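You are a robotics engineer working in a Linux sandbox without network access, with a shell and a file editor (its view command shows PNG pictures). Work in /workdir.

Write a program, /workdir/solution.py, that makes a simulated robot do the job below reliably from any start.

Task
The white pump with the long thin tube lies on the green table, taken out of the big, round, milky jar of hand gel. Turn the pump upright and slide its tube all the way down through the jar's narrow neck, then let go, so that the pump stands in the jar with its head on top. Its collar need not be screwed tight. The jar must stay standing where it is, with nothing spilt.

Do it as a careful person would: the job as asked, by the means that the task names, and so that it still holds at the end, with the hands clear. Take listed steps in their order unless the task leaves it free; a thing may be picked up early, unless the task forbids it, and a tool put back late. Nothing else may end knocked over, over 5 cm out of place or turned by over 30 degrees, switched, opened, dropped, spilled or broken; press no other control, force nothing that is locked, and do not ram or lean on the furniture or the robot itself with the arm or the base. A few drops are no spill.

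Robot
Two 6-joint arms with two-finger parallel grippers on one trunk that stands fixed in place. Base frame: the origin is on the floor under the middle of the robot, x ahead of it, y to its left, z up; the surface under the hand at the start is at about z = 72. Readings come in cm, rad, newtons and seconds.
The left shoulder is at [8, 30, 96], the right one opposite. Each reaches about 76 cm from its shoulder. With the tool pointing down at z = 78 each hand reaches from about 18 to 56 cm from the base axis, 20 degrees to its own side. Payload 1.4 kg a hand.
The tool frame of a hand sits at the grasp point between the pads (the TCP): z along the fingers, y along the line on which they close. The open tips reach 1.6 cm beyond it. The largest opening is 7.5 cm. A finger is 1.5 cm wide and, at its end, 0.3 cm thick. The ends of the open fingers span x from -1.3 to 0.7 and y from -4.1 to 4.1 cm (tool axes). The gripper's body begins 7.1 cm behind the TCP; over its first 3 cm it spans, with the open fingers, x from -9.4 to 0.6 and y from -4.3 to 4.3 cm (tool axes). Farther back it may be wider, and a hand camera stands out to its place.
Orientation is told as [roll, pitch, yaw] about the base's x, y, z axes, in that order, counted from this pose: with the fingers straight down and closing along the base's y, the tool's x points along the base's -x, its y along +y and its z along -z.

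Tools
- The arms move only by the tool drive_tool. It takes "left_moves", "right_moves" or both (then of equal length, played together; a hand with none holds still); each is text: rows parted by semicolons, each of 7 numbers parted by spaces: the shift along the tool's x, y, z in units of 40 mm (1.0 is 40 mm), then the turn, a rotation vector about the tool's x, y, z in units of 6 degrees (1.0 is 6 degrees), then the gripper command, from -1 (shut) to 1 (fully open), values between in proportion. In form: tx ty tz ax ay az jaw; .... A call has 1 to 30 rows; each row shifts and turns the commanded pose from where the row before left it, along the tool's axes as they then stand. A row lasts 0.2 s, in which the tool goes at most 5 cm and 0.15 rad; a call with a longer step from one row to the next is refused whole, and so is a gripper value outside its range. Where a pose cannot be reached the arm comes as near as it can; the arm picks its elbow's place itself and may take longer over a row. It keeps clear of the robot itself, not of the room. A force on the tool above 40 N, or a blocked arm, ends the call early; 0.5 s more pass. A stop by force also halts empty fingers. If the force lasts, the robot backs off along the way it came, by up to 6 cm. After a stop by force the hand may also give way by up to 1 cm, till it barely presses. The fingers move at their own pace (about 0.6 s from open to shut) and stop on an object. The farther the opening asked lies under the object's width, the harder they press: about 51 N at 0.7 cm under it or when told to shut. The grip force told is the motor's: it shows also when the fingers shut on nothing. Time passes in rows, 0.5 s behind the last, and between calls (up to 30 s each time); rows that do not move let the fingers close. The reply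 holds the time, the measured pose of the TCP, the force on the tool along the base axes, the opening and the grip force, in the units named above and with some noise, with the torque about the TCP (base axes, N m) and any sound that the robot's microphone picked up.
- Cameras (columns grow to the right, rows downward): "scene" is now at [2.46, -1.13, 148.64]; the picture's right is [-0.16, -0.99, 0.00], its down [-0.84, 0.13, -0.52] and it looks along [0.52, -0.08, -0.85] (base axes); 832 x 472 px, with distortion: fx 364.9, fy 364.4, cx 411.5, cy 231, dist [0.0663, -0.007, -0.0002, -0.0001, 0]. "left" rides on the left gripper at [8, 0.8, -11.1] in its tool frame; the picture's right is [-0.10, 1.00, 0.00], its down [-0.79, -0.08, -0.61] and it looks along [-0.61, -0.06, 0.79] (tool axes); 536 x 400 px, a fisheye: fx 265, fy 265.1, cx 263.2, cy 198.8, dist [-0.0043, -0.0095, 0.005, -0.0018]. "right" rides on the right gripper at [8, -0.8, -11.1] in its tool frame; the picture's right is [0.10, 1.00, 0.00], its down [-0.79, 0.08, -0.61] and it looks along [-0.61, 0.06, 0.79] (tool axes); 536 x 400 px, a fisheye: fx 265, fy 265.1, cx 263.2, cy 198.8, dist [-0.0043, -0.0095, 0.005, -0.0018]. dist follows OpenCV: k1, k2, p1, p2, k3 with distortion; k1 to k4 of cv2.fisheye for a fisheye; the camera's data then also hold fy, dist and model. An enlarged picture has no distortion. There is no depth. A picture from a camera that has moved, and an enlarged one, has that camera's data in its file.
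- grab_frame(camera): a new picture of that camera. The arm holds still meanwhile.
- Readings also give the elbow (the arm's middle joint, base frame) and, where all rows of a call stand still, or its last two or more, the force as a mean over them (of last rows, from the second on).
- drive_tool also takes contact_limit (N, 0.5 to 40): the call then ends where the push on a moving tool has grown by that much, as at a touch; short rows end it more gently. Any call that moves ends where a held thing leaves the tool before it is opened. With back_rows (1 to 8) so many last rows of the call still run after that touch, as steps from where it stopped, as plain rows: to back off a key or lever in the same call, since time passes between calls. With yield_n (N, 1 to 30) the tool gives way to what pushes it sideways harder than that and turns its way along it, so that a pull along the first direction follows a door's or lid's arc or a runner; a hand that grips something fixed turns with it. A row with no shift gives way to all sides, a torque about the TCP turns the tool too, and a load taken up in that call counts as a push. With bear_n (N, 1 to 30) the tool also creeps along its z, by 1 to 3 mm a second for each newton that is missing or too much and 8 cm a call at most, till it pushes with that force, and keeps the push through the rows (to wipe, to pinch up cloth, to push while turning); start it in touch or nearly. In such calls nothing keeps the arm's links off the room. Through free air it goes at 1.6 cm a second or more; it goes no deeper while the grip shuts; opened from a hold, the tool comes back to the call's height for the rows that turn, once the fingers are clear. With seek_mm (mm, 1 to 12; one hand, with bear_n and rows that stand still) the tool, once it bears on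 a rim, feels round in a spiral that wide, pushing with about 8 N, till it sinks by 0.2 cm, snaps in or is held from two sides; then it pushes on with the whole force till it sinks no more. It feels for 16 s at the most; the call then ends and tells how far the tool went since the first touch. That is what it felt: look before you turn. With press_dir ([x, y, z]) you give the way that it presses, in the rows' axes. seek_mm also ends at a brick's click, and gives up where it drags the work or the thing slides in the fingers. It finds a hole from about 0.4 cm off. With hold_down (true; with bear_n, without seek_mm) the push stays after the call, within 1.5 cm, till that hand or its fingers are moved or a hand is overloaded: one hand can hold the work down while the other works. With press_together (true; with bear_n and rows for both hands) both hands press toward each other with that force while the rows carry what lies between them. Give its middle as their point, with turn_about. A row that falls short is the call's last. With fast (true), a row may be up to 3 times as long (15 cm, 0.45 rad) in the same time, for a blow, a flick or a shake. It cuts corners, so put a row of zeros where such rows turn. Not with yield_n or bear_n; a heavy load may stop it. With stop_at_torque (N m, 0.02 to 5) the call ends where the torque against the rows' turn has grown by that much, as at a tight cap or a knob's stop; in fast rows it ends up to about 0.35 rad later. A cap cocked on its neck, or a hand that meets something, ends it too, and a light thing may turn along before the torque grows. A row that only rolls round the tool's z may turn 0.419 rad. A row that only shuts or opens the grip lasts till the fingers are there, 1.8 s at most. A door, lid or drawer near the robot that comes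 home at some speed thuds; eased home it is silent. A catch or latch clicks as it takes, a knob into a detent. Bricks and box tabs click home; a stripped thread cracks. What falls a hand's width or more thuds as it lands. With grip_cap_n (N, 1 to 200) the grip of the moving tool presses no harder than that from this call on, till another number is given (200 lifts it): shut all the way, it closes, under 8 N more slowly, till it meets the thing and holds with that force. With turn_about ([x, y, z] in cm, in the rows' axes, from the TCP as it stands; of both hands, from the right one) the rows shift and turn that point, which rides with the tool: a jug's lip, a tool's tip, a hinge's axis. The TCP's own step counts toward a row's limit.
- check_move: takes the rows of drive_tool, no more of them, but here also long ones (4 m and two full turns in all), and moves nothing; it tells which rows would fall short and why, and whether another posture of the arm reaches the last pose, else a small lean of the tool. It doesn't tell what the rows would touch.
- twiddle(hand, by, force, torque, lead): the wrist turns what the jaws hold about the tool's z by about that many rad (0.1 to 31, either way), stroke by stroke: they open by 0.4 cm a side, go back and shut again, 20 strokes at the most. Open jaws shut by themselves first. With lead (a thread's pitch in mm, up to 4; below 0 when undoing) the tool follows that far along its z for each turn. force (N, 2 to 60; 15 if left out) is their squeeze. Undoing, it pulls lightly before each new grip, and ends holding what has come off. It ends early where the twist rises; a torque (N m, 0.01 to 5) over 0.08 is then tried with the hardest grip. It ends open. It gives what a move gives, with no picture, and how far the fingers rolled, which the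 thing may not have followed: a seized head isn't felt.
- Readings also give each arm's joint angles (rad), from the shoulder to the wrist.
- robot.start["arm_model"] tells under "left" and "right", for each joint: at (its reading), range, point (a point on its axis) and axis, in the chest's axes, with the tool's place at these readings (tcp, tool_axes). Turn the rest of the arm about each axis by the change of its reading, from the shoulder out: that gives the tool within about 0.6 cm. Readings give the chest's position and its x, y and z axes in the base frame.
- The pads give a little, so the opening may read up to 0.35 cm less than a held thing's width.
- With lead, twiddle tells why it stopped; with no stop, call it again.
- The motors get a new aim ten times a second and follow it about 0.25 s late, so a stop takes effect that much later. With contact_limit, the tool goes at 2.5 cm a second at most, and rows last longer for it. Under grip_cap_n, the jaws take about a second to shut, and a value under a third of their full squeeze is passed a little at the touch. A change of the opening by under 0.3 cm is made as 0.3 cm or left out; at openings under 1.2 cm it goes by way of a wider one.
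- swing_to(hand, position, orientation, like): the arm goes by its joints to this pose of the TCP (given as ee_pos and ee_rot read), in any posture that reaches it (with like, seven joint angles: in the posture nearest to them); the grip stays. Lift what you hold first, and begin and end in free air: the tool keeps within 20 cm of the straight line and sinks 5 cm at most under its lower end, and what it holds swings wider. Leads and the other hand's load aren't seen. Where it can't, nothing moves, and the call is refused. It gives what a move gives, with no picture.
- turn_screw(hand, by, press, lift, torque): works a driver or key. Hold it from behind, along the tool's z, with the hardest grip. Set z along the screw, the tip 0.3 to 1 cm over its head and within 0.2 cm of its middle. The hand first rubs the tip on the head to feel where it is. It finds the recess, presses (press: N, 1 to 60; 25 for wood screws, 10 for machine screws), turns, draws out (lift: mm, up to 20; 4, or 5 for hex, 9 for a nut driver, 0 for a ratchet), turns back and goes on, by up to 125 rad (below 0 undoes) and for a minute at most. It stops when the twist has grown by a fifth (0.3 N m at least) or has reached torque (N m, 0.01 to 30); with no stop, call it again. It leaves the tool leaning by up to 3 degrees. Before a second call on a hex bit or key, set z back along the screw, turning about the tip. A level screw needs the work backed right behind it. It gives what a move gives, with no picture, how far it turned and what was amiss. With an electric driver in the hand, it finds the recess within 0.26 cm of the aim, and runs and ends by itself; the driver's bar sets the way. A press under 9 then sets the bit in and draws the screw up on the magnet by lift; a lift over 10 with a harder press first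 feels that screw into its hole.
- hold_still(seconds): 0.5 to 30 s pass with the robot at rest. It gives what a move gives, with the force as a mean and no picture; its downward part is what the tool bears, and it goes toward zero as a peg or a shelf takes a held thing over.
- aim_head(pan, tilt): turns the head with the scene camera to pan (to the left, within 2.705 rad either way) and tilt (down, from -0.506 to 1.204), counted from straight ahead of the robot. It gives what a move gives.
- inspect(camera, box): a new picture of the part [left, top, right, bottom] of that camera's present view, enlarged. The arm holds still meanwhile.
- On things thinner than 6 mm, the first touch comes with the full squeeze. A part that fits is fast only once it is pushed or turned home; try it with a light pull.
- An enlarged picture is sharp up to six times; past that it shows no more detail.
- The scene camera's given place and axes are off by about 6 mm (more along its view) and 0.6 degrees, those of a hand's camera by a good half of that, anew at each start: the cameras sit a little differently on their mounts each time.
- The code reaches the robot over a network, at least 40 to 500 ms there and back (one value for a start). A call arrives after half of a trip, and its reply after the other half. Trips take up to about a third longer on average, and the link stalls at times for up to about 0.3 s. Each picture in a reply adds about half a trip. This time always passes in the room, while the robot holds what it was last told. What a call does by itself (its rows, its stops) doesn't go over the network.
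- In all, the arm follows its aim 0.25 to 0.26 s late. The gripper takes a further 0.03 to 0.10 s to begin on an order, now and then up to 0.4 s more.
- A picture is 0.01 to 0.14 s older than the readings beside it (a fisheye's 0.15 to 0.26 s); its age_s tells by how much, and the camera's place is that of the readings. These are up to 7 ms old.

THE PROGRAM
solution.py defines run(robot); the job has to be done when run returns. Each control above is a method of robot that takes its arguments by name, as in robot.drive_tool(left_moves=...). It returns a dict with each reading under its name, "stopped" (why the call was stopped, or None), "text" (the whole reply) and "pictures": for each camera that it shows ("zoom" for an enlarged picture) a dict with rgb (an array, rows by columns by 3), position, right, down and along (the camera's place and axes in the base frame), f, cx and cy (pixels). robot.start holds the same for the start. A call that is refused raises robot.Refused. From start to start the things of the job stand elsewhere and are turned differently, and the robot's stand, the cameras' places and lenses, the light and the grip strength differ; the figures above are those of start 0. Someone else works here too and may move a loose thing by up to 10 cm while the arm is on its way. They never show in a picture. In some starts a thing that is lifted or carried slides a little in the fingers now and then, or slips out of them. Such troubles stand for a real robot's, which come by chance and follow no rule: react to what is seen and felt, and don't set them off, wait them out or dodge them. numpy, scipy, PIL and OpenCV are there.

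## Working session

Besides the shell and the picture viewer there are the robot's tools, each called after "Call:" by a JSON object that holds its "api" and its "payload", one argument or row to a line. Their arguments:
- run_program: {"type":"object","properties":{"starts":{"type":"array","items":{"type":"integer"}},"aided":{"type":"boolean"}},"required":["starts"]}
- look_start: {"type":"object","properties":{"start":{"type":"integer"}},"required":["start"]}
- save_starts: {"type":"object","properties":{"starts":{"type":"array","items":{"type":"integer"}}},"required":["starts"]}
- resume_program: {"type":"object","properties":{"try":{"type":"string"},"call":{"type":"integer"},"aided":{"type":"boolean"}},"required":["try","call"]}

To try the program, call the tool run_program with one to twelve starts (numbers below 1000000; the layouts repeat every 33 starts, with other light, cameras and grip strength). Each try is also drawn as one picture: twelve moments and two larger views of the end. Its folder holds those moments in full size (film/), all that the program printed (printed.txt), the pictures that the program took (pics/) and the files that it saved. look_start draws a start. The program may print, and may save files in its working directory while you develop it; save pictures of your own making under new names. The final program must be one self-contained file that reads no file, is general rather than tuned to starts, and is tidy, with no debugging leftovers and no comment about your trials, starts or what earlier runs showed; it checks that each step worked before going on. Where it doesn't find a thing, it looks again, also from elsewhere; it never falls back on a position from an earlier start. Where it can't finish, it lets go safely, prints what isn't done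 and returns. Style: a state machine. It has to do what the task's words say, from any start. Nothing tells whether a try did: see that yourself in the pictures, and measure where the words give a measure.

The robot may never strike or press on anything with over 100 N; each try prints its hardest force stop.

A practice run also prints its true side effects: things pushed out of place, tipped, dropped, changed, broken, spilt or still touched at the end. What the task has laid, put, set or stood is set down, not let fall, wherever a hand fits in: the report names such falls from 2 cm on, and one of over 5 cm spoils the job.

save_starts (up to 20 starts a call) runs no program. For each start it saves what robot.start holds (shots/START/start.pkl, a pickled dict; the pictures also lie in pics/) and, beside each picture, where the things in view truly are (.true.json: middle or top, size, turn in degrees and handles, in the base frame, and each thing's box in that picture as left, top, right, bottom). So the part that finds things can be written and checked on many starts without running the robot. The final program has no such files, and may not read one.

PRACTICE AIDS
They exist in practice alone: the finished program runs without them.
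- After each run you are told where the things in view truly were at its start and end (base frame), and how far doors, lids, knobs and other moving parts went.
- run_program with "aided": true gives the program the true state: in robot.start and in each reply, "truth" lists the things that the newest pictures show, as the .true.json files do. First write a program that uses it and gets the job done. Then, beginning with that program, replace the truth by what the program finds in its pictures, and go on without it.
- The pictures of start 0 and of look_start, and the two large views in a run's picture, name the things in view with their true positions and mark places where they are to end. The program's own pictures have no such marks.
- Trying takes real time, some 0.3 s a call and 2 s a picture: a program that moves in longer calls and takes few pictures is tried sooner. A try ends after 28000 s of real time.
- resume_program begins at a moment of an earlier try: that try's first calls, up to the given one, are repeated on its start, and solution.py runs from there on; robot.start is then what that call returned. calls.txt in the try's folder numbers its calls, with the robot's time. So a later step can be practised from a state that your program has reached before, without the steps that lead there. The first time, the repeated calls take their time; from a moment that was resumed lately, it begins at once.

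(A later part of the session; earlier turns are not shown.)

Call:
{"api": "run_program", "payload": {
  "starts": [118,119,120,121,122,123,124,125,126,127,128,129]
}}

```text
start 118: the program ran to its end; ended at 113 s after 87 calls; force stops 0; side effects: none; picture: runs/030_start118/film.png
truly, at the start (base frame, cm): pump collar middle [63.9, 8.0, 75.9], turned 78.0 degrees; hand gel pump jar middle [49.1, -2.8, 81.8], turned 116.0 degrees; measuring jug middle [43.8, -36.8, 79.2], turned -105.0 degrees; spray bottle trigger middle [34.4, -17.4, 94.5], turned to -0.0 degrees (shut 0.0, open 20.0); spray bottle middle [31.8, -14.8, 85.5], turned 135.0 degrees; sixth empty oval bottle press disc middle [46.0, -55.9, 88.2], turned to 0.0 degrees (shut 0.0, open 22.0); white cap middle [46.0, -55.9, 86.8], turned 65.0 degrees; funnel middle [24.0, -46.7, 76.4], turned 165.0 degrees; empty oval bottle middle [46.0, -55.9, 79.7], turned 65.0 degrees; white cap middle [38.9, -62.9, 86.8], turned 58.0 degrees; fourth empty oval bottle press disc middle [52.0, -61.9, 88.2], turned to 0.0 degrees (shut 0.0, open 22.0); white cap middle [52.0, -61.9, 86.8], turned 51.0 degrees; empty oval bottle middle [38.9, -62.9, 79.7], turned 58.0 degrees; empty oval bottle middle [52.0, -61.9, 79.7], turned 51.0 degrees; kitchen scale middle [70.0, -47.4, 72.9], turned 45.0 degrees; hand gel spout middle [72.8, 18.7, 72.8], turned to -0.0 degrees (shut -180.0, open 180.0)
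truly, at the end (base frame, cm): pump collar middle [49.0, -3.0, 82.9], turned 163.0 degrees; hand gel pump jar middle [49.0, -3.0, 81.8], turned 116.0 degrees; spray bottle trigger middle [34.4, -17.4, 94.5], turned to -0.0 degrees (shut 0.0, open 20.0); sixth empty oval bottle press disc middle [46.0, -55.9, 88.2], turned to 0.0 degrees (shut 0.0, open 22.0); white cap middle [46.0, -55.9, 86.8], turned 65.0 degrees; fifth empty oval bottle press disc middle [38.9, -62.9, 88.2], turned to -0.0 degrees (shut 0.0, open 22.0); white cap middle [38.9, -62.9, 86.8], turned 58.0 degrees; fourth empty oval bottle press disc middle [52.0, -61.9, 88.2], turned to 0.0 degrees (shut 0.0, open 22.0); white cap middle [52.0, -61.9, 86.8], turned 51.0 degrees; measuring jug middle [43.8, -36.8, 79.2], turned -105.0 degrees; third empty oval bottle press disc middle [44.9, -68.9, 88.2], turned to 0.0 degrees (shut 0.0, open 22.0); empty oval bottle middle [46.0, -55.9, 79.7], turned 65.0 degrees; white cap middle [44.9, -68.9, 86.8], turned 44.0 degrees; hand gel pump middle [49.0, -3.0, 96.2], slid to -0.0 (shut 0.0, open 2.5)
truly, parts that move: spray bottle trigger turns from 0 (shut) to 20 (open) degrees: -0 at the start, -0 to -0 on the way, -0 at the end; sixth empty oval bottle press disc turns from 0 (shut) to 22 (open) degrees: 0 at the start, 0 to 0 on the way, 0 at the end; fourth empty oval bottle press disc turns from 0 (shut) to 22 (open) degrees: 0 at the start, 0 to 0 on the way, 0 at the end; hand gel spout turns from -180 (shut) to 180 (open) degrees: -0 at the start, -0 to 0.1 on the way, 0.1 at the end; second empty oval bottle press disc turns from 0 (shut) to 22 (open) degrees: -0 at the start, -0 to -0 on the way, -0 at the end; fifth empty oval bottle press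 disc turns from 0 (shut) to 22 (open) degrees: -0 at the start, -0 to -0 on the way, -0 at the end; third empty oval bottle press disc turns from 0 (shut) to 22 (open) degrees: 0 at the start, 0 to 0 on the way, 0 at the end; hand gel pump slides from 0 (shut) to 25 (open) mm: -0 at the start, -0 to -0 on the way, -0 at the end
Done: the pump stands in the jar.

start 119: the program ran to its end; ended at 106 s after 90 calls; force stops 0; side effects: none; picture: runs/030_start119/film.png
truly, at the start (base frame, cm): pump collar middle [60.4, 11.7, 75.9], turned 78.0 degrees; hand gel pump jar middle [71.3, -11.3, 81.8], turned -31.0 degrees; measuring jug middle [40.3, -33.2, 79.2], turned -105.0 degrees; sixth empty oval bottle press disc middle [42.4, -52.3, 88.2], turned to 0.0 degrees (shut 0.0, open 22.0); white cap middle [42.4, -52.3, 86.8], turned 65.0 degrees; spray bottle middle [28.3, -11.3, 85.5], turned 135.0 degrees; empty oval bottle middle [42.4, -52.3, 79.7], turned 65.0 degrees; funnel middle [20.5, -43.1, 76.4], turned 165.0 degrees; fourth empty oval bottle press disc middle [48.4, -58.3, 88.2], turned to 0.0 degrees (shut 0.0, open 22.0); white cap middle [48.4, -58.3, 86.8], turned 51.0 degrees; empty oval bottle middle [35.4, -59.4, 79.7], turned 58.0 degrees; empty oval bottle middle [48.4, -58.3, 79.7], turned 51.0 degrees; kitchen scale middle [66.5, -43.8, 72.9], turned 45.0 degrees; hand gel spout middle [69.4, 22.4, 72.8], turned to -0.0 degrees (shut -180.0, open 180.0); empty oval bottle middle [41.4, -65.4, 79.7], turned 44.0 degrees; hand gel pump middle [71.7, 18.4, 73.7], slid to -0.0 (shut 0.0, open 2.5)
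truly, at the end (base frame, cm): pump collar middle [71.4, -11.4, 82.9], turned 122.0 degrees; hand gel pump jar middle [71.4, -11.4, 81.8], turned -33.0 degrees; sixth empty oval bottle press disc middle [42.4, -52.3, 88.2], turned to 0.0 degrees (shut 0.0, open 22.0); white cap middle [42.4, -52.3, 86.8], turned 65.0 degrees; fifth empty oval bottle press disc middle [35.4, -59.4, 88.2], turned to -0.0 degrees (shut 0.0, open 22.0); fourth empty oval bottle press disc middle [48.4, -58.3, 88.2], turned to 0.0 degrees (shut 0.0, open 22.0); white cap middle [35.4, -59.4, 86.8], turned 58.0 degrees; white cap middle [48.4, -58.3, 86.8], turned 51.0 degrees; third empty oval bottle press disc middle [41.4, -65.4, 88.2], turned to 0.0 degrees (shut 0.0, open 22.0); white cap middle [41.4, -65.4, 86.8], turned 44.0 degrees; measuring jug middle [40.3, -33.2, 79.2], turned -105.0 degrees; empty oval bottle middle [42.4, -52.3, 79.7], turned 65.0 degrees; second empty oval bottle press disc middle [54.4, -64.3, 88.2], turned to -0.0 degrees (shut 0.0, open 22.0); white cap middle [54.4, -64.3, 86.8], turned 37.0 degrees
truly, parts that move: sixth empty oval bottle press disc turns from 0 (shut) to 22 (open) degrees: 0 at the start, 0 to 0 on the way, 0 at the end; fourth empty oval bottle press disc turns from 0 (shut) to 22 (open) degrees: 0 at the start, 0 to 0 on the way, 0 at the end; hand gel spout turns from -180 (shut) to 180 (open) degrees: -0 at the start, -0.1 to -0 on the way, -0.1 at the end; hand gel pump slides from 0 (shut) to 25 (open) mm: -0 at the start, -0 to -0 on the way, -0 at the end; second empty oval bottle press disc turns from 0 (shut) to 22 (open) degrees: -0 at the start, -0 to -0 on the way, -0 at the end; fifth empty oval bottle press disc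 turns from 0 (shut) to 22 (open) degrees: -0 at the start, -0 to -0 on the way, -0 at the end; third empty oval bottle press disc turns from 0 (shut) to 22 (open) degrees: 0 at the start, 0 to 0 on the way, 0 at the end; kitchen scale tare button slides from 0 (shut) to 2 (open) mm: -0 at the start, -0 to -0 on the way, -0 at the end
Done: the pump stands in the jar.

start 120: the program ran to its end; ended at 114 s after 90 calls; force stops 0; side effects: none; picture: runs/030_start120/film.png
truly, at the start (base frame, cm): pump collar middle [60.1, 11.4, 75.9], turned 78.0 degrees; hand gel pump jar middle [46.2, -11.4, 81.8], turned 38.0 degrees; measuring jug middle [40.3, -33.2, 79.2], turned -105.0 degrees; sixth empty oval bottle press disc middle [42.4, -52.3, 88.2], turned to 0.0 degrees (shut 0.0, open 22.0); white cap middle [42.4, -52.3, 86.8], turned 65.0 degrees; spray bottle middle [28.3, -11.3, 85.5], turned 135.0 degrees; empty oval bottle middle [42.4, -52.3, 79.7], turned 65.0 degrees; funnel middle [20.5, -43.1, 76.4], turned 165.0 degrees; fourth empty oval bottle press disc middle [48.4, -58.3, 88.2], turned to 0.0 degrees (shut 0.0, open 22.0); white cap middle [48.4, -58.3, 86.8], turned 51.0 degrees; white cap middle [35.4, -59.4, 86.8], turned 58.0 degrees; empty oval bottle middle [48.4, -58.3, 79.7], turned 51.0 degrees; empty oval bottle middle [35.4, -59.4, 79.7], turned 58.0 degrees; kitchen scale middle [66.5, -43.8, 72.9], turned 45.0 degrees; hand gel spout middle [69.0, 22.1, 72.8], turned to -0.0 degrees (shut -180.0, open 180.0); white cap middle [41.4, -65.4, 86.8], turned 44.0 degrees
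truly, at the end (base frame, cm): pump collar middle [45.9, -11.6, 82.9], turned 136.0 degrees; hand gel pump jar middle [45.9, -11.6, 81.8], turned 39.0 degrees; sixth empty oval bottle press disc middle [42.4, -52.3, 88.2], turned to 0.0 degrees (shut 0.0, open 22.0); white cap middle [42.4, -52.3, 86.8], turned 65.0 degrees; fifth empty oval bottle press disc middle [35.4, -59.4, 88.2], turned to -0.0 degrees (shut 0.0, open 22.0); fourth empty oval bottle press disc middle [48.4, -58.3, 88.2], turned to 0.0 degrees (shut 0.0, open 22.0); spray bottle trigger middle [30.9, -13.9, 94.5], turned to -0.0 degrees (shut 0.0, open 20.0); hand gel pump middle [45.9, -11.6, 96.2], slid to -0.0 (shut 0.0, open 2.5); white cap middle [35.4, -59.4, 86.8], turned 58.0 degrees; white cap middle [48.4, -58.3, 86.8], turned 51.0 degrees; third empty oval bottle press disc middle [41.4, -65.4, 88.2], turned to 0.0 degrees (shut 0.0, open 22.0); hand gel spout middle [49.2, -8.2, 96.4], turned to 0.1 degrees (shut -180.0, open 180.0); white cap middle [41.4, -65.4, 86.8], turned 44.0 degrees; measuring jug middle [40.3, -33.2, 79.2], turned -105.0 degrees; empty oval bottle middle [42.4, -52.3, 79.7], turned 65.0 degrees; second empty oval bottle press disc middle [54.4, -64.3, 88.2], turned to -0.0 degrees (shut 0.0, open 22.0)
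truly, parts that move: sixth empty oval bottle press disc turns from 0 (shut) to 22 (open) degrees: 0 at the start, 0 to 0 on the way, 0 at the end; fourth empty oval bottle press disc turns from 0 (shut) to 22 (open) degrees: 0 at the start, 0 to 0 on the way, 0 at the end; hand gel spout turns from -180 (shut) to 180 (open) degrees: -0 at the start, -0 to 0.1 on the way, 0.1 at the end; second empty oval bottle press disc turns from 0 (shut) to 22 (open) degrees: -0 at the start, -0 to -0 on the way, -0 at the end; fifth empty oval bottle press disc turns from 0 (shut) to 22 (open) degrees: -0 at the start, -0 to -0 on the way, -0 at the end; third empty oval bottle press disc turns from 0 (shut) to 22 (open) degrees: 0 at the start, 0 to 0 on the way, 0 at the end; spray bottle trigger turns from 0 (shut) to 20 (open) degrees: -0 at the start, -0 to -0 on the way, -0 at the end; hand gel pump slides from 0 (shut) to 25 (open) mm: -0 at the start, -0 to -0 on the way, -0 at the end
Done: the pump stands in the jar.

start 121: the program ran to its end; ended at 115 s after 86 calls; force stops 1, the hardest at 40 N; side effects: none; picture: runs/030_start121/film.png
truly, at the start (base frame, cm): pump collar middle [60.1, 11.4, 75.9], turned 78.0 degrees; hand gel pump jar middle [42.6, -3.2, 81.8], turned -10.0 degrees; measuring jug middle [40.3, -33.2, 79.2], turned -105.0 degrees; spray bottle trigger middle [30.9, -13.9, 94.5], turned to -0.0 degrees (shut 0.0, open 20.0); sixth empty oval bottle press disc middle [42.4, -52.3, 88.2], turned to 0.0 degrees (shut 0.0, open 22.0); white cap middle [42.4, -52.3, 86.8], turned 65.0 degrees; spray bottle middle [28.3, -11.3, 85.5], turned 135.0 degrees; empty oval bottle middle [42.4, -52.3, 79.7], turned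 65.0 degrees; funnel middle [20.5, -43.1, 76.4], turned 165.0 degrees; fourth empty oval bottle press disc middle [48.4, -58.3, 88.2], turned to 0.0 degrees (shut 0.0, open 22.0); white cap middle [48.4, -58.3, 86.8], turned 51.0 degrees; empty oval bottle middle [48.4, -58.3, 79.7], turned 51.0 degrees; empty oval bottle middle [35.4, -59.4, 79.7], turned 58.0 degrees; kitchen scale middle [66.5, -43.8, 72.9], turned 45.0 degrees; hand gel spout middle [69.0, 22.1, 72.8], turned to -0.0 degrees (shut -180.0, open 180.0); empty oval bottle middle [41.4, -65.4, 79.7], turned 44.0 degrees
truly, at the end (base frame, cm): pump collar middle [42.3, -3.4, 82.9], turned 178.0 degrees; hand gel pump jar middle [42.3, -3.4, 81.8], turned -9.0 degrees; sixth empty oval bottle press disc middle [42.4, -52.3, 88.2], turned to 0.0 degrees (shut 0.0, open 22.0); white cap middle [42.4, -52.3, 86.8], turned 65.0 degrees; fifth empty oval bottle press disc middle [35.4, -59.4, 88.2], turned to -0.0 degrees (shut 0.0, open 22.0); fourth empty oval bottle press disc middle [48.4, -58.3, 88.2], turned to 0.0 degrees (shut 0.0, open 22.0); spray bottle trigger middle [30.9, -13.9, 94.5], turned to -0.0 degrees (shut 0.0, open 20.0); white cap middle [35.4, -59.4, 86.8], turned 58.0 degrees; white cap middle [48.4, -58.3, 86.8], turned 51.0 degrees; third empty oval bottle press disc middle [41.4, -65.4, 88.2], turned to 0.0 degrees (shut 0.0, open 22.0); measuring jug middle [40.3, -33.2, 79.2], turned -105.0 degrees; white cap middle [41.4, -65.4, 86.8], turned 44.0 degrees; empty oval bottle middle [42.4, -52.3, 79.7], turned 65.0 degrees; second empty oval bottle press disc middle [54.4, -64.3, 88.2], turned to -0.0 degrees (shut 0.0, open 22.0); white cap middle [54.4, -64.3, 86.8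], turned 37.0 degrees; hand gel pump middle [42.3, -3.4, 96.2], slid to -0.0 (shut 0.0, open 2.5)
truly, parts that move: spray bottle trigger turns from 0 (shut) to 20 (open) degrees: -0 at the start, -0 to -0 on the way, -0 at the end; sixth empty oval bottle press disc turns from 0 (shut) to 22 (open) degrees: 0 at the start, 0 to 0 on the way, 0 at the end; fourth empty oval bottle press disc turns from 0 (shut) to 22 (open) degrees: 0 at the start, 0 to 0 on the way, 0 at the end; hand gel spout turns from -180 (shut) to 180 (open) degrees: -0 at the start, -0 to -0 on the way, -0 at the end; second empty oval bottle press disc turns from 0 (shut) to 22 (open) degrees: -0 at the start, -0 to -0 on the way, -0 at the end; fifth empty oval bottle press disc turns from 0 (shut) to 22 (open) degrees: -0 at the start, -0 to -0 on the way, -0 at the end; third empty oval bottle press disc turns from 0 (shut) to 22 (open) degrees: 0 at the start, 0 to 0 on the way, 0 at the end; hand gel pump slides from 0 (shut) to 25 (open) mm: -0 at the start, -0 to -0 on the way, -0 at the end
Done: the pump stands in the jar.

start 122: the program ran to its end; ended at 107 s after 87 calls; force stops 0; side effects: none; picture: runs/030_start122/film.png
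truly, at the start (base frame, cm): pump collar middle [60.1, 11.4, 75.9], turned 78.0 degrees; hand gel pump jar middle [44.0, -2.4, 81.8], turned -169.0 degrees; measuring jug middle [40.3, -33.2, 79.2], turned -105.0 degrees; sixth empty oval bottle press disc middle [42.4, -52.3, 88.2], turned to 0.0 degrees (shut 0.0, open 22.0); white cap middle [42.4, -52.3, 86.8], turned 65.0 degrees; spray bottle middle [28.3, -11.3, 85.5], turned 135.0 degrees; empty oval bottle middle [42.4, -52.3, 79.7], turned 65.0 degrees; funnel middle [20.5, -43.1, 76.4], turned 165.0 degrees; fourth empty oval bottle press disc middle [48.4, -58.3, 88.2], turned to 0.0 degrees (shut 0.0, open 22.0); white cap middle [48.4, -58.3, 86.8], turned 51.0 degrees; empty oval bottle middle [48.4, -58.3, 79.7], turned 51.0 degrees; empty oval bottle middle [35.4, -59.4, 79.7], turned 58.0 degrees; kitchen scale middle [66.5, -43.8, 72.9], turned 45.0 degrees; hand gel spout middle [69.0, 22.1, 72.8], turned to -0.0 degrees (shut -180.0, open 180.0); hand gel pump middle [71.3, 18.1, 73.7], slid to -0.0 (shut 0.0, open 2.5); empty oval bottle middle [41.4, -65.4, 79.7], turned 44.0 degrees
truly, at the end (base frame, cm): pump collar middle [43.8, -2.4, 82.9], turned 168.0 degrees; hand gel pump jar middle [43.8, -2.4, 81.8], turned -170.0 degrees; sixth empty oval bottle press disc middle [42.4, -52.3, 88.2], turned to 0.0 degrees (shut 0.0, open 22.0); white cap middle [42.4, -52.3, 86.8], turned 65.0 degrees; fifth empty oval bottle press disc middle [35.4, -59.4, 88.2], turned to -0.0 degrees (shut 0.0, open 22.0); spray bottle trigger middle [30.9, -13.9, 94.5], turned to -0.0 degrees (shut 0.0, open 20.0); fourth empty oval bottle press disc middle [48.4, -58.3, 88.2], turned to 0.0 degrees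 (shut 0.0, open 22.0); white cap middle [35.4, -59.4, 86.8], turned 58.0 degrees; white cap middle [48.4, -58.3, 86.8], turned 51.0 degrees; third empty oval bottle press disc middle [41.4, -65.4, 88.2], turned to 0.0 degrees (shut 0.0, open 22.0); measuring jug middle [40.3, -33.2, 79.2], turned -105.0 degrees; white cap middle [41.4, -65.4, 86.8], turned 44.0 degrees; empty oval bottle middle [42.4, -52.3, 79.7], turned 65.0 degrees; second empty oval bottle press disc middle [54.4, -64.3, 88.2], turned to -0.0 degrees (shut 0.0, open 22.0); white cap middle [54.4, -64.3, 86.8], turned 37.0 degrees; hand gel pump middle [43.8, -2.4, 96.2], slid to -0.0 (shut 0.0, open 2.5)
truly, parts that move: sixth empty oval bottle press disc turns from 0 (shut) to 22 (open) degrees: 0 at the start, 0 to 0 on the way, 0 at the end; fourth empty oval bottle press disc turns from 0 (shut) to 22 (open) degrees: 0 at the start, 0 to 0 on the way, 0 at the end; hand gel spout turns from -180 (shut) to 180 (open) degrees: -0 at the start, -0 to -0 on the way, -0 at the end; hand gel pump slides from 0 (shut) to 25 (open) mm: -0 at the start, -0 to -0 on the way, -0 at the end; second empty oval bottle press disc turns from 0 (shut) to 22 (open) degrees: -0 at the start, -0 to -0 on the way, -0 at the end; fifth empty oval bottle press disc turns from 0 (shut) to 22 (open) degrees: -0 at the start, -0 to -0 on the way, -0 at the end; third empty oval bottle press disc turns from 0 (shut) to 22 (open) degrees: 0 at the start, 0 to 0 on the way, 0 at the end; spray bottle trigger turns from 0 (shut) to 20 (open) degrees: -0 at the start, -0 to -0 on the way, -0 at the end
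Done: the pump stands in the jar.

start 123: the program ran to its end; ended at 118 s after 94 calls; force stops 0; side effects: none; picture: runs/030_start123/film.png
truly, at the start (base frame, cm): pump collar middle [60.4, 11.7, 75.9], turned 78.0 degrees; hand gel pump jar middle [61.9, -8.8, 81.8], turned -133.0 degrees; measuring jug middle [40.3, -33.2, 79.2], turned -105.0 degrees; sixth empty oval bottle press disc middle [42.4, -52.3, 88.2], turned to 0.0 degrees (shut 0.0, open 22.0); white cap middle [42.4, -52.3, 86.8], turned 65.0 degrees; spray bottle middle [28.3, -11.3, 85.5], turned 135.0 degrees; empty oval bottle middle [42.4, -52.3, 79.7], turned 65.0 degrees; funnel middle [20.5, -43.1, 76.4], turned 165.0 degrees; fourth empty oval bottle press disc middle [48.4, -58.3, 88.2], turned to 0.0 degrees (shut 0.0, open 22.0); white cap middle [48.4, -58.3, 86.8], turned 51.0 degrees; empty oval bottle middle [48.4, -58.3, 79.7], turned 51.0 degrees; empty oval bottle middle [35.4, -59.4, 79.7], turned 58.0 degrees; kitchen scale middle [66.5, -43.8, 72.9], turned 45.0 degrees; hand gel spout middle [69.4, 22.4, 72.8], turned to -0.0 degrees (shut -180.0, open 180.0); empty oval bottle middle [41.4, -65.4, 79.7], turned 44.0 degrees; hand gel pump middle [71.6, 18.4, 73.7], slid to -0.0 (shut 0.0, open 2.5)
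truly, at the end (base frame, cm): pump collar middle [61.6, -8.8, 82.9], turned 121.0 degrees; hand gel pump jar middle [61.6, -8.8, 81.8], turned -135.0 degrees; sixth empty oval bottle press disc middle [42.4, -52.3, 88.2], turned to 0.0 degrees (shut 0.0, open 22.0); white cap middle [42.4, -52.3, 86.8], turned 65.0 degrees; fifth empty oval bottle press disc middle [35.4, -59.4, 88.2], turned to -0.0 degrees (shut 0.0, open 22.0); fourth empty oval bottle press disc middle [48.4, -58.3, 88.2], turned to 0.0 degrees (shut 0.0, open 22.0); white cap middle [35.4, -59.4, 86.8], turned 58.0 degrees; white cap middle [48.4, -58.3, 86.8], turned 51.0 degrees; third empty oval bottle press disc middle [41.4, -65.4, 88.2], turned to 0.0 degrees (shut 0.0, open 22.0); white cap middle [41.4, -65.4, 86.8], turned 44.0 degrees; measuring jug middle [40.3, -33.2, 79.2], turned -105.0 degrees; empty oval bottle middle [42.4, -52.3, 79.7], turned 65.0 degrees; second empty oval bottle press disc middle [54.4, -64.3, 88.2], turned to -0.0 degrees (shut 0.0, open 22.0); white cap middle [54.4, -64.3, 86.8], turned 37.0 degrees; empty oval bottle middle [35.4, -59.4, 79.7], turned 58.0 degrees; empty oval bottle middle [48.4, -58.3, 79.7], turned 51.0 degrees
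truly, parts that move: sixth empty oval bottle press disc turns from 0 (shut) to 22 (open) degrees: 0 at the start, 0 to 0 on the way, 0 at the end; fourth empty oval bottle press disc turns from 0 (shut) to 22 (open) degrees: 0 at the start, 0 to 0 on the way, 0 at the end; hand gel spout turns from -180 (shut) to 180 (open) degrees: -0 at the start, -0 to -0 on the way, -0 at the end; hand gel pump slides from 0 (shut) to 25 (open) mm: -0 at the start, -0 to -0 on the way, -0 at the end; second empty oval bottle press disc turns from 0 (shut) to 22 (open) degrees: -0 at the start, -0 to -0 on the way, -0 at the end; fifth empty oval bottle press disc turns from 0 (shut) to 22 (open) degrees: -0 at the start, -0 to -0 on the way, -0 at the end; third empty oval bottle press disc turns from 0 (shut) to 22 (open) degrees: 0 at the start, 0 to 0 on the way, 0 at the end; spray bottle trigger turns from 0 (shut) to 20 (open) degrees: -0 at the start, -0 to -0 on the way, -0 at the end
Done: the pump stands in the jar.

start 124: the program ran to its end; ended at 103 s after 85 calls; force stops 0; side effects: none; picture: runs/030_start124/film.png
truly, at the start (base frame, cm): pump collar middle [60.4, 11.5, 75.9], turned 78.0 degrees; hand gel pump jar middle [54.2, -6.2, 81.8], turned 163.0 degrees; measuring jug middle [40.3, -33.2, 79.2], turned -105.0 degrees; spray bottle trigger middle [30.9, -13.9, 94.5], turned to -0.0 degrees (shut 0.0, open 20.0); sixth empty oval bottle press disc middle [42.4, -52.3, 88.2], turned to 0.0 degrees (shut 0.0, open 22.0); white cap middle [42.4, -52.3, 86.8], turned 65.0 degrees; spray bottle middle [28.3, -11.3, 85.5], turned 135.0 degrees; empty oval bottle middle [42.4, -52.3, 79.7], turned 65.0 degrees; funnel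 middle [20.5, -43.1, 76.4], turned 165.0 degrees; fourth empty oval bottle press disc middle [48.4, -58.3, 88.2], turned to 0.0 degrees (shut 0.0, open 22.0); white cap middle [48.4, -58.3, 86.8], turned 51.0 degrees; empty oval bottle middle [48.4, -58.3, 79.7], turned 51.0 degrees; empty oval bottle middle [35.4, -59.4, 79.7], turned 58.0 degrees; kitchen scale middle [66.5, -43.8, 72.9], turned 45.0 degrees; hand gel spout middle [69.3, 22.3, 72.8], turned to -0.0 degrees (shut -180.0, open 180.0); empty oval bottle middle [41.4, -65.4, 79.7], turned 44.0 degrees
truly, at the end (base frame, cm): pump collar middle [54.0, -6.4, 82.9], turned 164.0 degrees; hand gel pump jar middle [54.0, -6.4, 81.8], turned 163.0 degrees; sixth empty oval bottle press disc middle [42.4, -52.3, 88.2], turned to 0.0 degrees (shut 0.0, open 22.0); white cap middle [42.4, -52.3, 86.8], turned 65.0 degrees; fifth empty oval bottle press disc middle [35.4, -59.4, 88.2], turned to -0.0 degrees (shut 0.0, open 22.0); fourth empty oval bottle press disc middle [48.4, -58.3, 88.2], turned to 0.0 degrees (shut 0.0, open 22.0); white cap middle [35.4, -59.4, 86.8], turned 58.0 degrees; white cap middle [48.4, -58.3, 86.8], turned 51.0 degrees; third empty oval bottle press disc middle [41.4, -65.4, 88.2], turned to 0.0 degrees (shut 0.0, open 22.0); white cap middle [41.4, -65.4, 86.8], turned 44.0 degrees; measuring jug middle [40.3, -33.2, 79.2], turned -105.0 degrees; empty oval bottle middle [42.4, -52.3, 79.7], turned 65.0 degrees; second empty oval bottle press disc middle [54.4, -64.3, 88.2], turned to -0.0 degrees (shut 0.0, open 22.0); white cap middle [54.4, -64.3, 86.8], turned 37.0 degrees; hand gel pump middle [54.0, -6.4, 96.2], slid to -0.0 (shut 0.0, open 2.5); empty oval bottle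 middle [35.4, -59.4, 79.7], turned 58.0 degrees
truly, parts that move: spray bottle trigger turns from 0 (shut) to 20 (open) degrees: -0 at the start, -0 to -0 on the way, -0 at the end; sixth empty oval bottle press disc turns from 0 (shut) to 22 (open) degrees: 0 at the start, 0 to 0 on the way, 0 at the end; fourth empty oval bottle press disc turns from 0 (shut) to 22 (open) degrees: 0 at the start, 0 to 0 on the way, 0 at the end; hand gel spout turns from -180 (shut) to 180 (open) degrees: -0 at the start, -0 to -0 on the way, -0 at the end; second empty oval bottle press disc turns from 0 (shut) to 22 (open) degrees: -0 at the start, -0 to -0 on the way, -0 at the end; fifth empty oval bottle press disc turns from 0 (shut) to 22 (open) degrees: -0 at the start, -0 to -0 on the way, -0 at the end; third empty oval bottle press disc turns from 0 (shut) to 22 (open) degrees: 0 at the start, 0 to 0 on the way, 0 at the end; hand gel pump slides from 0 (shut) to 25 (open) mm: -0 at the start, -0 to -0 on the way, -0 at the end
Done: the pump stands in the jar.

start 125: the program ran to its end; ended at 114 s after 88 calls; force stops 0; side effects: none; picture: runs/030_start125/film.png
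truly, at the start (base frame, cm): pump collar middle [59.7, 12.4, 75.9], turned 73.0 degrees; hand gel pump jar middle [58.2, -18.7, 81.8], turned -1.0 degrees; measuring jug middle [40.3, -33.2, 79.2], turned -105.0 degrees; sixth empty oval bottle press disc middle [42.4, -52.3, 88.2], turned to 0.0 degrees (shut 0.0, open 22.0); white cap middle [42.4, -52.3, 86.8], turned 65.0 degrees; spray bottle middle [28.3, -11.3, 85.5], turned 135.0 degrees; empty oval bottle middle [42.4, -52.3, 79.7], turned 65.0 degrees; funnel middle [20.5, -43.1, 76.4], turned 165.0 degrees; fourth empty oval bottle press disc middle [48.4, -58.3, 88.2], turned to 0.0 degrees (shut 0.0, open 22.0); white cap middle [48.4, -58.3, 86.8], turned 51.0 degrees; empty oval bottle middle [48.4, -58.3, 79.7], turned 51.0 degrees; empty oval bottle middle [35.4, -59.4, 79.7], turned 58.0 degrees; kitchen scale middle [66.5, -43.8, 72.9], turned 45.0 degrees; hand gel spout middle [69.5, 22.2, 72.8], turned to -0.0 degrees (shut -180.0, open 180.0); white cap middle [41.4, -65.4, 86.8], turned 44.0 degrees; empty oval bottle middle [41.4, -65.4, 79.7], turned 44.0 degrees
truly, at the end (base frame, cm): pump collar middle [58.2, -18.7, 82.9], turned 125.0 degrees; hand gel pump jar middle [58.2, -18.7, 81.8], turned -3.0 degrees; sixth empty oval bottle press disc middle [42.4, -52.3, 88.2], turned to 0.0 degrees (shut 0.0, open 22.0); white cap middle [42.4, -52.3, 86.8], turned 65.0 degrees; fifth empty oval bottle press disc middle [35.4, -59.4, 88.2], turned to -0.0 degrees (shut 0.0, open 22.0); hand gel pump middle [58.2, -18.7, 96.2], slid to -0.0 (shut 0.0, open 2.5); fourth empty oval bottle press disc middle [48.4, -58.3, 88.2], turned to 0.0 degrees (shut 0.0, open 22.0); white cap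 middle [35.4, -59.4, 86.8], turned 58.0 degrees; white cap middle [48.4, -58.3, 86.8], turned 51.0 degrees; third empty oval bottle press disc middle [41.4, -65.4, 88.2], turned to 0.0 degrees (shut 0.0, open 22.0); hand gel spout middle [62.0, -16.1, 96.4], turned to 0.0 degrees (shut -180.0, open 180.0); white cap middle [41.4, -65.4, 86.8], turned 44.0 degrees; measuring jug middle [40.3, -33.2, 79.2], turned -105.0 degrees; empty oval bottle middle [42.4, -52.3, 79.7], turned 65.0 degrees; second empty oval bottle press disc middle [54.4, -64.3, 88.2], turned to -0.0 degrees (shut 0.0, open 22.0); white cap middle [54.4, -64.3, 86.8], turned 37.0 degrees
truly, parts that move: sixth empty oval bottle press disc turns from 0 (shut) to 22 (open) degrees: 0 at the start, 0 to 0 on the way, 0 at the end; fourth empty oval bottle press disc turns from 0 (shut) to 22 (open) degrees: 0 at the start, 0 to 0 on the way, 0 at the end; hand gel spout turns from -180 (shut) to 180 (open) degrees: -0 at the start, -0 to 0.1 on the way, 0 at the end; second empty oval bottle press disc turns from 0 (shut) to 22 (open) degrees: -0 at the start, -0 to -0 on the way, -0 at the end; fifth empty oval bottle press disc turns from 0 (shut) to 22 (open) degrees: -0 at the start, -0 to -0 on the way, -0 at the end; third empty oval bottle press disc turns from 0 (shut) to 22 (open) degrees: 0 at the start, 0 to 0 on the way, 0 at the end; hand gel pump slides from 0 (shut) to 25 (open) mm: -0 at the start, -0 to -0 on the way, -0 at the end; kitchen scale tare button slides from 0 (shut) to 2 (open) mm: -0 at the start, -0 to -0 on the way, -0 at the end
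Done: the pump stands in the jar.

start 126: the program ran to its end; ended at 105 s after 83 calls; force stops 1, the hardest at 40 N; side effects: none; picture: runs/030_start126/film.png
truly, at the start (base frame, cm): pump collar middle [60.3, 11.3, 75.9], turned 78.0 degrees; hand gel pump jar middle [66.1, -9.3, 81.8], turned 37.0 degrees; measuring jug middle [40.3, -33.2, 79.2], turned -105.0 degrees; sixth empty oval bottle press disc middle [42.4, -52.3, 88.2], turned to 0.0 degrees (shut 0.0, open 22.0); white cap middle [42.4, -52.3, 86.8], turned 65.0 degrees; spray bottle middle [28.3, -11.3, 85.5], turned 135.0 degrees; empty oval bottle middle [42.4, -52.3, 79.7], turned 65.0 degrees; funnel middle [20.5, -43.1, 76.4], turned 165.0 degrees; fourth empty oval bottle press disc middle [48.4, -58.3, 88.2], turned to 0.0 degrees (shut 0.0, open 22.0); white cap middle [48.4, -58.3, 86.8], turned 51.0 degrees; empty oval bottle middle [48.4, -58.3, 79.7], turned 51.0 degrees; empty oval bottle middle [35.4, -59.4, 79.7], turned 58.0 degrees; kitchen scale middle [66.5, -43.8, 72.9], turned 45.0 degrees; hand gel spout middle [69.1, 22.0, 72.8], turned to -0.0 degrees (shut -180.0, open 180.0); empty oval bottle middle [41.4, -65.4, 79.7], turned 44.0 degrees; second empty oval bottle press disc middle [54.4, -64.3, 88.2], turned to -0.0 degrees (shut 0.0, open 22.0)
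truly, at the end (base frame, cm): pump collar middle [65.7, -9.7, 82.9], turned 138.0 degrees; hand gel pump jar middle [65.7, -9.7, 81.8], turned 35.0 degrees; sixth empty oval bottle press disc middle [42.4, -52.3, 88.2], turned to 0.0 degrees (shut 0.0, open 22.0); white cap middle [42.4, -52.3, 86.8], turned 65.0 degrees; fifth empty oval bottle press disc middle [35.4, -59.4, 88.2], turned to -0.0 degrees (shut 0.0, open 22.0); fourth empty oval bottle press disc middle [48.4, -58.3, 88.2], turned to 0.0 degrees (shut 0.0, open 22.0); white cap middle [35.4, -59.4, 86.8], turned 58.0 degrees; white cap middle [48.4, -58.3, 86.8], turned 51.0 degrees; third empty oval bottle press disc middle [41.4, -65.4, 88.2], turned to 0.0 degrees (shut 0.0, open 22.0); measuring jug middle [40.3, -33.2, 79.2], turned -105.0 degrees; white cap middle [41.4, -65.4, 86.8], turned 44.0 degrees; empty oval bottle middle [42.4, -52.3, 79.7], turned 65.0 degrees; second empty oval bottle press disc middle [54.4, -64.3, 88.2], turned to -0.0 degrees (shut 0.0, open 22.0); white cap middle [54.4, -64.3, 86.8], turned 37.0 degrees; empty oval bottle middle [35.4, -59.4, 79.7], turned 58.0 degrees; empty oval bottle middle [48.4, -58.3, 79.7], turned 51.0 degrees
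truly, parts that move: sixth empty oval bottle press disc turns from 0 (shut) to 22 (open) degrees: 0 at the start, 0 to 0 on the way, 0 at the end; fourth empty oval bottle press disc turns from 0 (shut) to 22 (open) degrees: 0 at the start, 0 to 0 on the way, 0 at the end; hand gel spout turns from -180 (shut) to 180 (open) degrees: -0 at the start, -0 to -0 on the way, 0 at the end; second empty oval bottle press disc turns from 0 (shut) to 22 (open) degrees: -0 at the start, -0 to -0 on the way, -0 at the end; fifth empty oval bottle press disc turns from 0 (shut) to 22 (open) degrees: -0 at the start, -0 to -0 on the way, -0 at the end; third empty oval bottle press disc turns from 0 (shut) to 22 (open) degrees: 0 at the start, 0 to 0 on the way, 0 at the end; hand gel pump slides from 0 (shut) to 25 (open) mm: -0 at the start, -0 to -0 on the way, -0 at the end; kitchen scale tare button slides from 0 (shut) to 2 (open) mm: -0 at the start, -0 to -0 on the way, -0 at the end
Done: the pump stands in the jar.

start 127: the program ran to its end; ended at 130 s after 89 calls; force stops 0; side effects: none; picture: runs/030_start127/film.png
truly, at the start (base frame, cm): pump collar middle [48.5, 6.2, 75.9], turned 119.0 degrees; hand gel pump jar middle [64.1, -0.5, 81.8], turned -166.0 degrees; spray bottle trigger middle [46.7, -33.0, 94.5], turned to -0.0 degrees (shut 0.0, open 20.0); spray bottle middle [43.0, -33.0, 85.5], turned -180.0 degrees; hand gel spout middle [48.2, 20.1, 72.8], turned to -0.0 degrees (shut -180.0, open 180.0); measuring jug middle [67.0, -40.0, 79.2], turned -60.0 degrees; hand gel pump middle [52.6, 18.7, 73.7], slid to -0.0 (shut 0.0, open 2.5); blue ink pad middle [59.2, 15.0, 72.6], turned 178.0 degrees; funnel middle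 [60.0, -61.0, 76.4], turned -150.0 degrees; sponge middle [75.0, 29.0, 73.6]; white cap middle [82.0, -52.0, 86.8], turned 110.0 degrees; rubber stamp middle [72.0, 13.0, 75.9], turned 90.0 degrees; empty oval bottle middle [82.0, -52.0, 79.7], turned 110.0 degrees
truly, at the end (base frame, cm): pump collar middle [64.1, -0.5, 82.9], turned 112.0 degrees; hand gel pump jar middle [64.1, -0.5, 81.8], turned -168.0 degrees; spray bottle trigger middle [46.7, -33.0, 94.5], turned to -0.0 degrees (shut 0.0, open 20.0); spray bottle middle [43.0, -33.0, 85.5], turned -180.0 degrees
truly, parts that move: spray bottle trigger turns from 0 (shut) to 20 (open) degrees: -0 at the start, -0 to -0 on the way, -0 at the end; hand gel spout turns from -180 (shut) to 180 (open) degrees: -0 at the start, -0.1 to -0 on the way, -0 at the end; hand gel pump slides from 0 (shut) to 25 (open) mm: -0 at the start, -0 to -0 on the way, -0 at the end
Done: the pump stands in the jar.

start 128: the program ran to its end; ended at 135 s after 112 calls; force stops 0; side effects: none; picture: runs/030_start128/film.png
truly, at the start (base frame, cm): pump collar middle [66.9, 12.3, 75.9], turned 74.0 degrees; hand gel pump jar middle [52.7, -4.7, 81.8], turned -142.0 degrees; measuring jug middle [47.4, -33.2, 79.2], turned -105.0 degrees; spray bottle trigger middle [37.9, -13.9, 94.5], turned to -0.0 degrees (shut 0.0, open 20.0); spray bottle middle [35.4, -11.3, 85.5], turned 135.0 degrees; funnel middle [27.6, -43.1, 76.4], turned 165.0 degrees; sixth empty oval bottle press disc middle [49.5, -52.3, 88.2], turned to 0.0 degrees (shut 0.0, open 22.0); white cap middle [49.5, -52.3, 86.8], turned 65.0 degrees; empty oval bottle middle [49.5, -52.3, 79.7], turned 65.0 degrees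; white cap middle [42.4, -59.4, 86.8], turned 58.0 degrees; empty oval bottle middle [42.4, -59.4, 79.7], turned 58.0 degrees; fourth empty oval bottle press disc middle [55.5, -58.3, 88.2], turned to 0.0 degrees (shut 0.0, open 22.0); white cap middle [55.5, -58.3, 86.8], turned 51.0 degrees; empty oval bottle middle [55.5, -58.3, 79.7], turned 51.0 degrees; white cap middle [48.4, -65.4, 86.8], turned 44.0 degrees; empty oval bottle middle [48.4, -65.4, 79.7], turned 44.0 degrees
truly, at the end (base frame, cm): pump collar middle [51.9, -5.2, 82.9], turned 126.0 degrees; hand gel pump jar middle [51.9, -5.2, 81.8], turned -145.0 degrees; sixth empty oval bottle press disc middle [49.5, -52.3, 88.2], turned to 0.0 degrees (shut 0.0, open 22.0); white cap middle [49.5, -52.3, 86.8], turned 65.0 degrees; spray bottle trigger middle [37.9, -13.9, 94.5], turned to -0.0 degrees (shut 0.0, open 20.0); fifth empty oval bottle press disc middle [42.4, -59.4, 88.2], turned to -0.0 degrees (shut 0.0, open 22.0); white cap middle [42.4, -59.4, 86.8], turned 58.0 degrees; fourth empty oval bottle press disc middle [55.5, -58.3, 88.2], turned to 0.0 degrees (shut 0.0, open 22.0); white cap middle [55.5, -58.3, 86.8], turned 51.0 degrees; third empty oval bottle press disc middle [48.4, -65.4, 88.2], turned to 0.0 degrees (shut 0.0, open 22.0); white cap middle [48.4, -65.4, 86.8], turned 44.0 degrees; measuring jug middle [47.4, -33.2, 79.2], turned -105.0 degrees; empty oval bottle middle [49.5, -52.3, 79.7], turned 65.0 degrees; hand gel pump middle [51.9, -5.2, 96.2], slid to -0.0 (shut 0.0, open 2.5); empty oval bottle middle [42.4, -59.4, 79.7], turned 58.0 degrees
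truly, parts that move: spray bottle trigger turns from 0 (shut) to 20 (open) degrees: -0 at the start, -0 to -0 on the way, -0 at the end; sixth empty oval bottle press disc turns from 0 (shut) to 22 (open) degrees: 0 at the start, 0 to 0 on the way, 0 at the end; fourth empty oval bottle press disc turns from 0 (shut) to 22 (open) degrees: 0 at the start, 0 to 0 on the way, 0 at the end; second empty oval bottle press disc turns from 0 (shut) to 22 (open) degrees: -0 at the start, -0 to -0 on the way, -0 at the end; fifth empty oval bottle press disc turns from 0 (shut) to 22 (open) degrees: -0 at the start, -0 to -0 on the way, -0 at the end; third empty oval bottle press disc turns from 0 (shut) to 22 (open) degrees: 0 at the start, 0 to 0 on the way, 0 at the end; hand gel spout turns from -180 (shut) to 180 (open) degrees: -0 at the start, -0 to -0 on the way, 0 at the end; hand gel pump slides from 0 (shut) to 25 (open) mm: -0 at the start, -0 to -0 on the way, -0 at the end
Done: the pump stands in the jar.

start 129: the program ran to its end; ended at 128 s after 102 calls; force stops 0; side effects: none; picture: runs/030_start129/film.png
truly, at the start (base frame, cm): pump collar middle [63.0, 9.2, 75.9], turned 73.0 degrees; hand gel pump jar middle [69.9, -19.9, 81.8], turned -132.0 degrees; measuring jug middle [43.8, -36.8, 79.2], turned -105.0 degrees; spray bottle trigger middle [34.4, -17.4, 94.5], turned to -0.0 degrees (shut 0.0, open 20.0); spray bottle middle [31.8, -14.8, 85.5], turned 135.0 degrees; sixth empty oval bottle press disc middle [46.0, -55.9, 88.2], turned to 0.0 degrees (shut 0.0, open 22.0); white cap middle [46.0, -55.9, 86.8], turned 65.0 degrees; funnel middle [24.0, -46.7, 76.4], turned 165.0 degrees; empty oval bottle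 middle [46.0, -55.9, 79.7], turned 65.0 degrees; fourth empty oval bottle press disc middle [52.0, -61.9, 88.2], turned to 0.0 degrees (shut 0.0, open 22.0); white cap middle [52.0, -61.9, 86.8], turned 51.0 degrees; empty oval bottle middle [38.9, -62.9, 79.7], turned 58.0 degrees; empty oval bottle middle [52.0, -61.9, 79.7], turned 51.0 degrees; kitchen scale middle [70.0, -47.4, 72.9], turned 45.0 degrees; hand gel spout middle [72.9, 19.0, 72.8], turned to -0.0 degrees (shut -180.0, open 180.0); empty oval bottle middle [44.9, -68.9, 79.7], turned 44.0 degrees
truly, at the end (base frame, cm): pump collar middle [69.8, -19.7, 82.9], turned -65.0 degrees; hand gel pump jar middle [69.8, -19.7, 81.8], turned -135.0 degrees; sixth empty oval bottle press disc middle [46.0, -55.9, 88.2], turned to 0.0 degrees (shut 0.0, open 22.0); white cap middle [46.0, -55.9, 86.8], turned 65.0 degrees; fifth empty oval bottle press disc middle [38.9, -62.9, 88.2], turned to -0.0 degrees (shut 0.0, open 22.0); hand gel spout middle [65.5, -21.7, 96.4], turned to 0.0 degrees (shut -180.0, open 180.0); white cap middle [38.9, -62.9, 86.8], turned 58.0 degrees; fourth empty oval bottle press disc middle [52.0, -61.9, 88.2], turned to 0.0 degrees (shut 0.0, open 22.0); white cap middle [52.0, -61.9, 86.8], turned 51.0 degrees; measuring jug middle [43.8, -36.8, 79.2], turned -105.0 degrees; third empty oval bottle press disc middle [44.9, -68.9, 88.2], turned to 0.0 degrees (shut 0.0, open 22.0); hand gel pump middle [69.8, -19.7, 96.2], slid to -0.0 (shut 0.0, open 2.5); white cap middle [44.9, -68.9, 86.8], turned 44.0 degrees; empty oval bottle middle [46.0, -55.9, 79.7], turned 65.0 degrees
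truly, parts that move: spray bottle trigger turns from 0 (shut) to 20 (open) degrees: -0 at the start, -0 to -0 on the way, -0 at the end; sixth empty oval bottle press disc turns from 0 (shut) to 22 (open) degrees: 0 at the start, 0 to 0 on the way, 0 at the end; fourth empty oval bottle press disc turns from 0 (shut) to 22 (open) degrees: 0 at the start, 0 to 0 on the way, 0 at the end; hand gel spout turns from -180 (shut) to 180 (open) degrees: -0 at the start, -0 to -0 on the way, 0 at the end; second empty oval bottle press disc turns from 0 (shut) to 22 (open) degrees: -0 at the start, -0 to -0 on the way, -0 at the end; fifth empty oval bottle press disc turns from 0 (shut) to 22 (open) degrees: -0 at the start, -0 to -0 on the way, -0 at the end; third empty oval bottle press disc turns from 0 (shut) to 22 (open) degrees: 0 at the start, 0 to 0 on the way, 0 at the end; hand gel pump slides from 0 (shut) to 25 (open) mm: -0 at the start, -0 to -0 on the way, -0 at the end
Trouble in the step 'pick': the pump slipped out of the left hand
Done: the pump stands in the jar.
```

View /workdir/runs/030_start129/film.png

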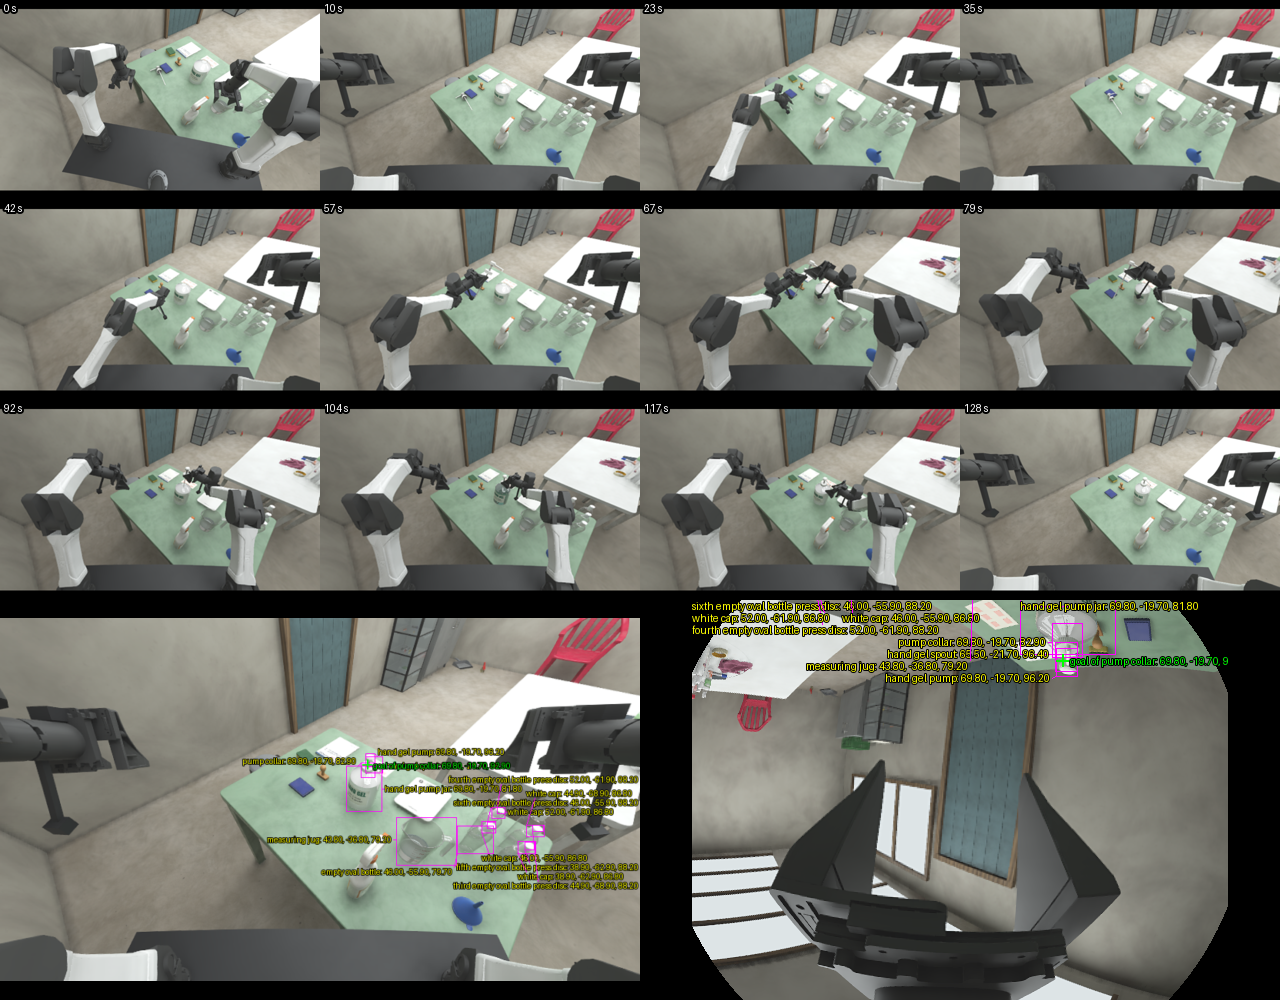

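View /workdir/runs/030_start128/film.png

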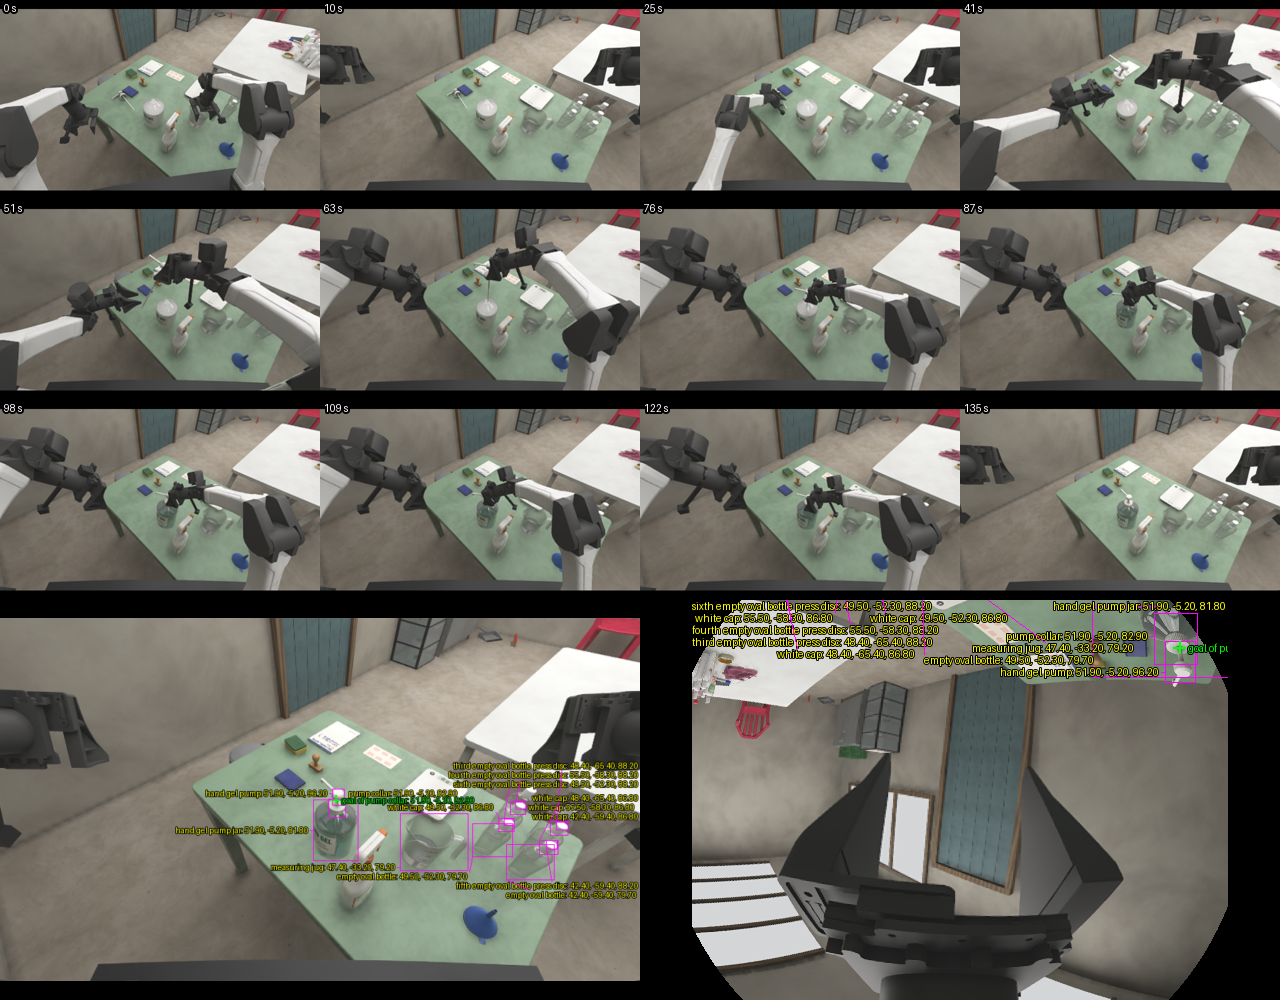

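```bash
cd /workdir && for s in 121 126 128 129; do echo "== $s"; ls runs/030_start$s | tr '\n' ' '; echo; cut -c1-150 runs/030_start$s/calls.txt | awk '{print}' | head -120 | cut -c1-110 | grep -nE "stop|force|contact|bear" | head -30; done
```

```text
== 121
calls.txt film film.png pics printed.txt solution.py 
== 126
calls.txt film film.png pics printed.txt solution.py 
== 128
calls.txt film film.png pics printed.txt solution.py 
== 129
calls.txt film film.png pics printed.txt solution.py 
```

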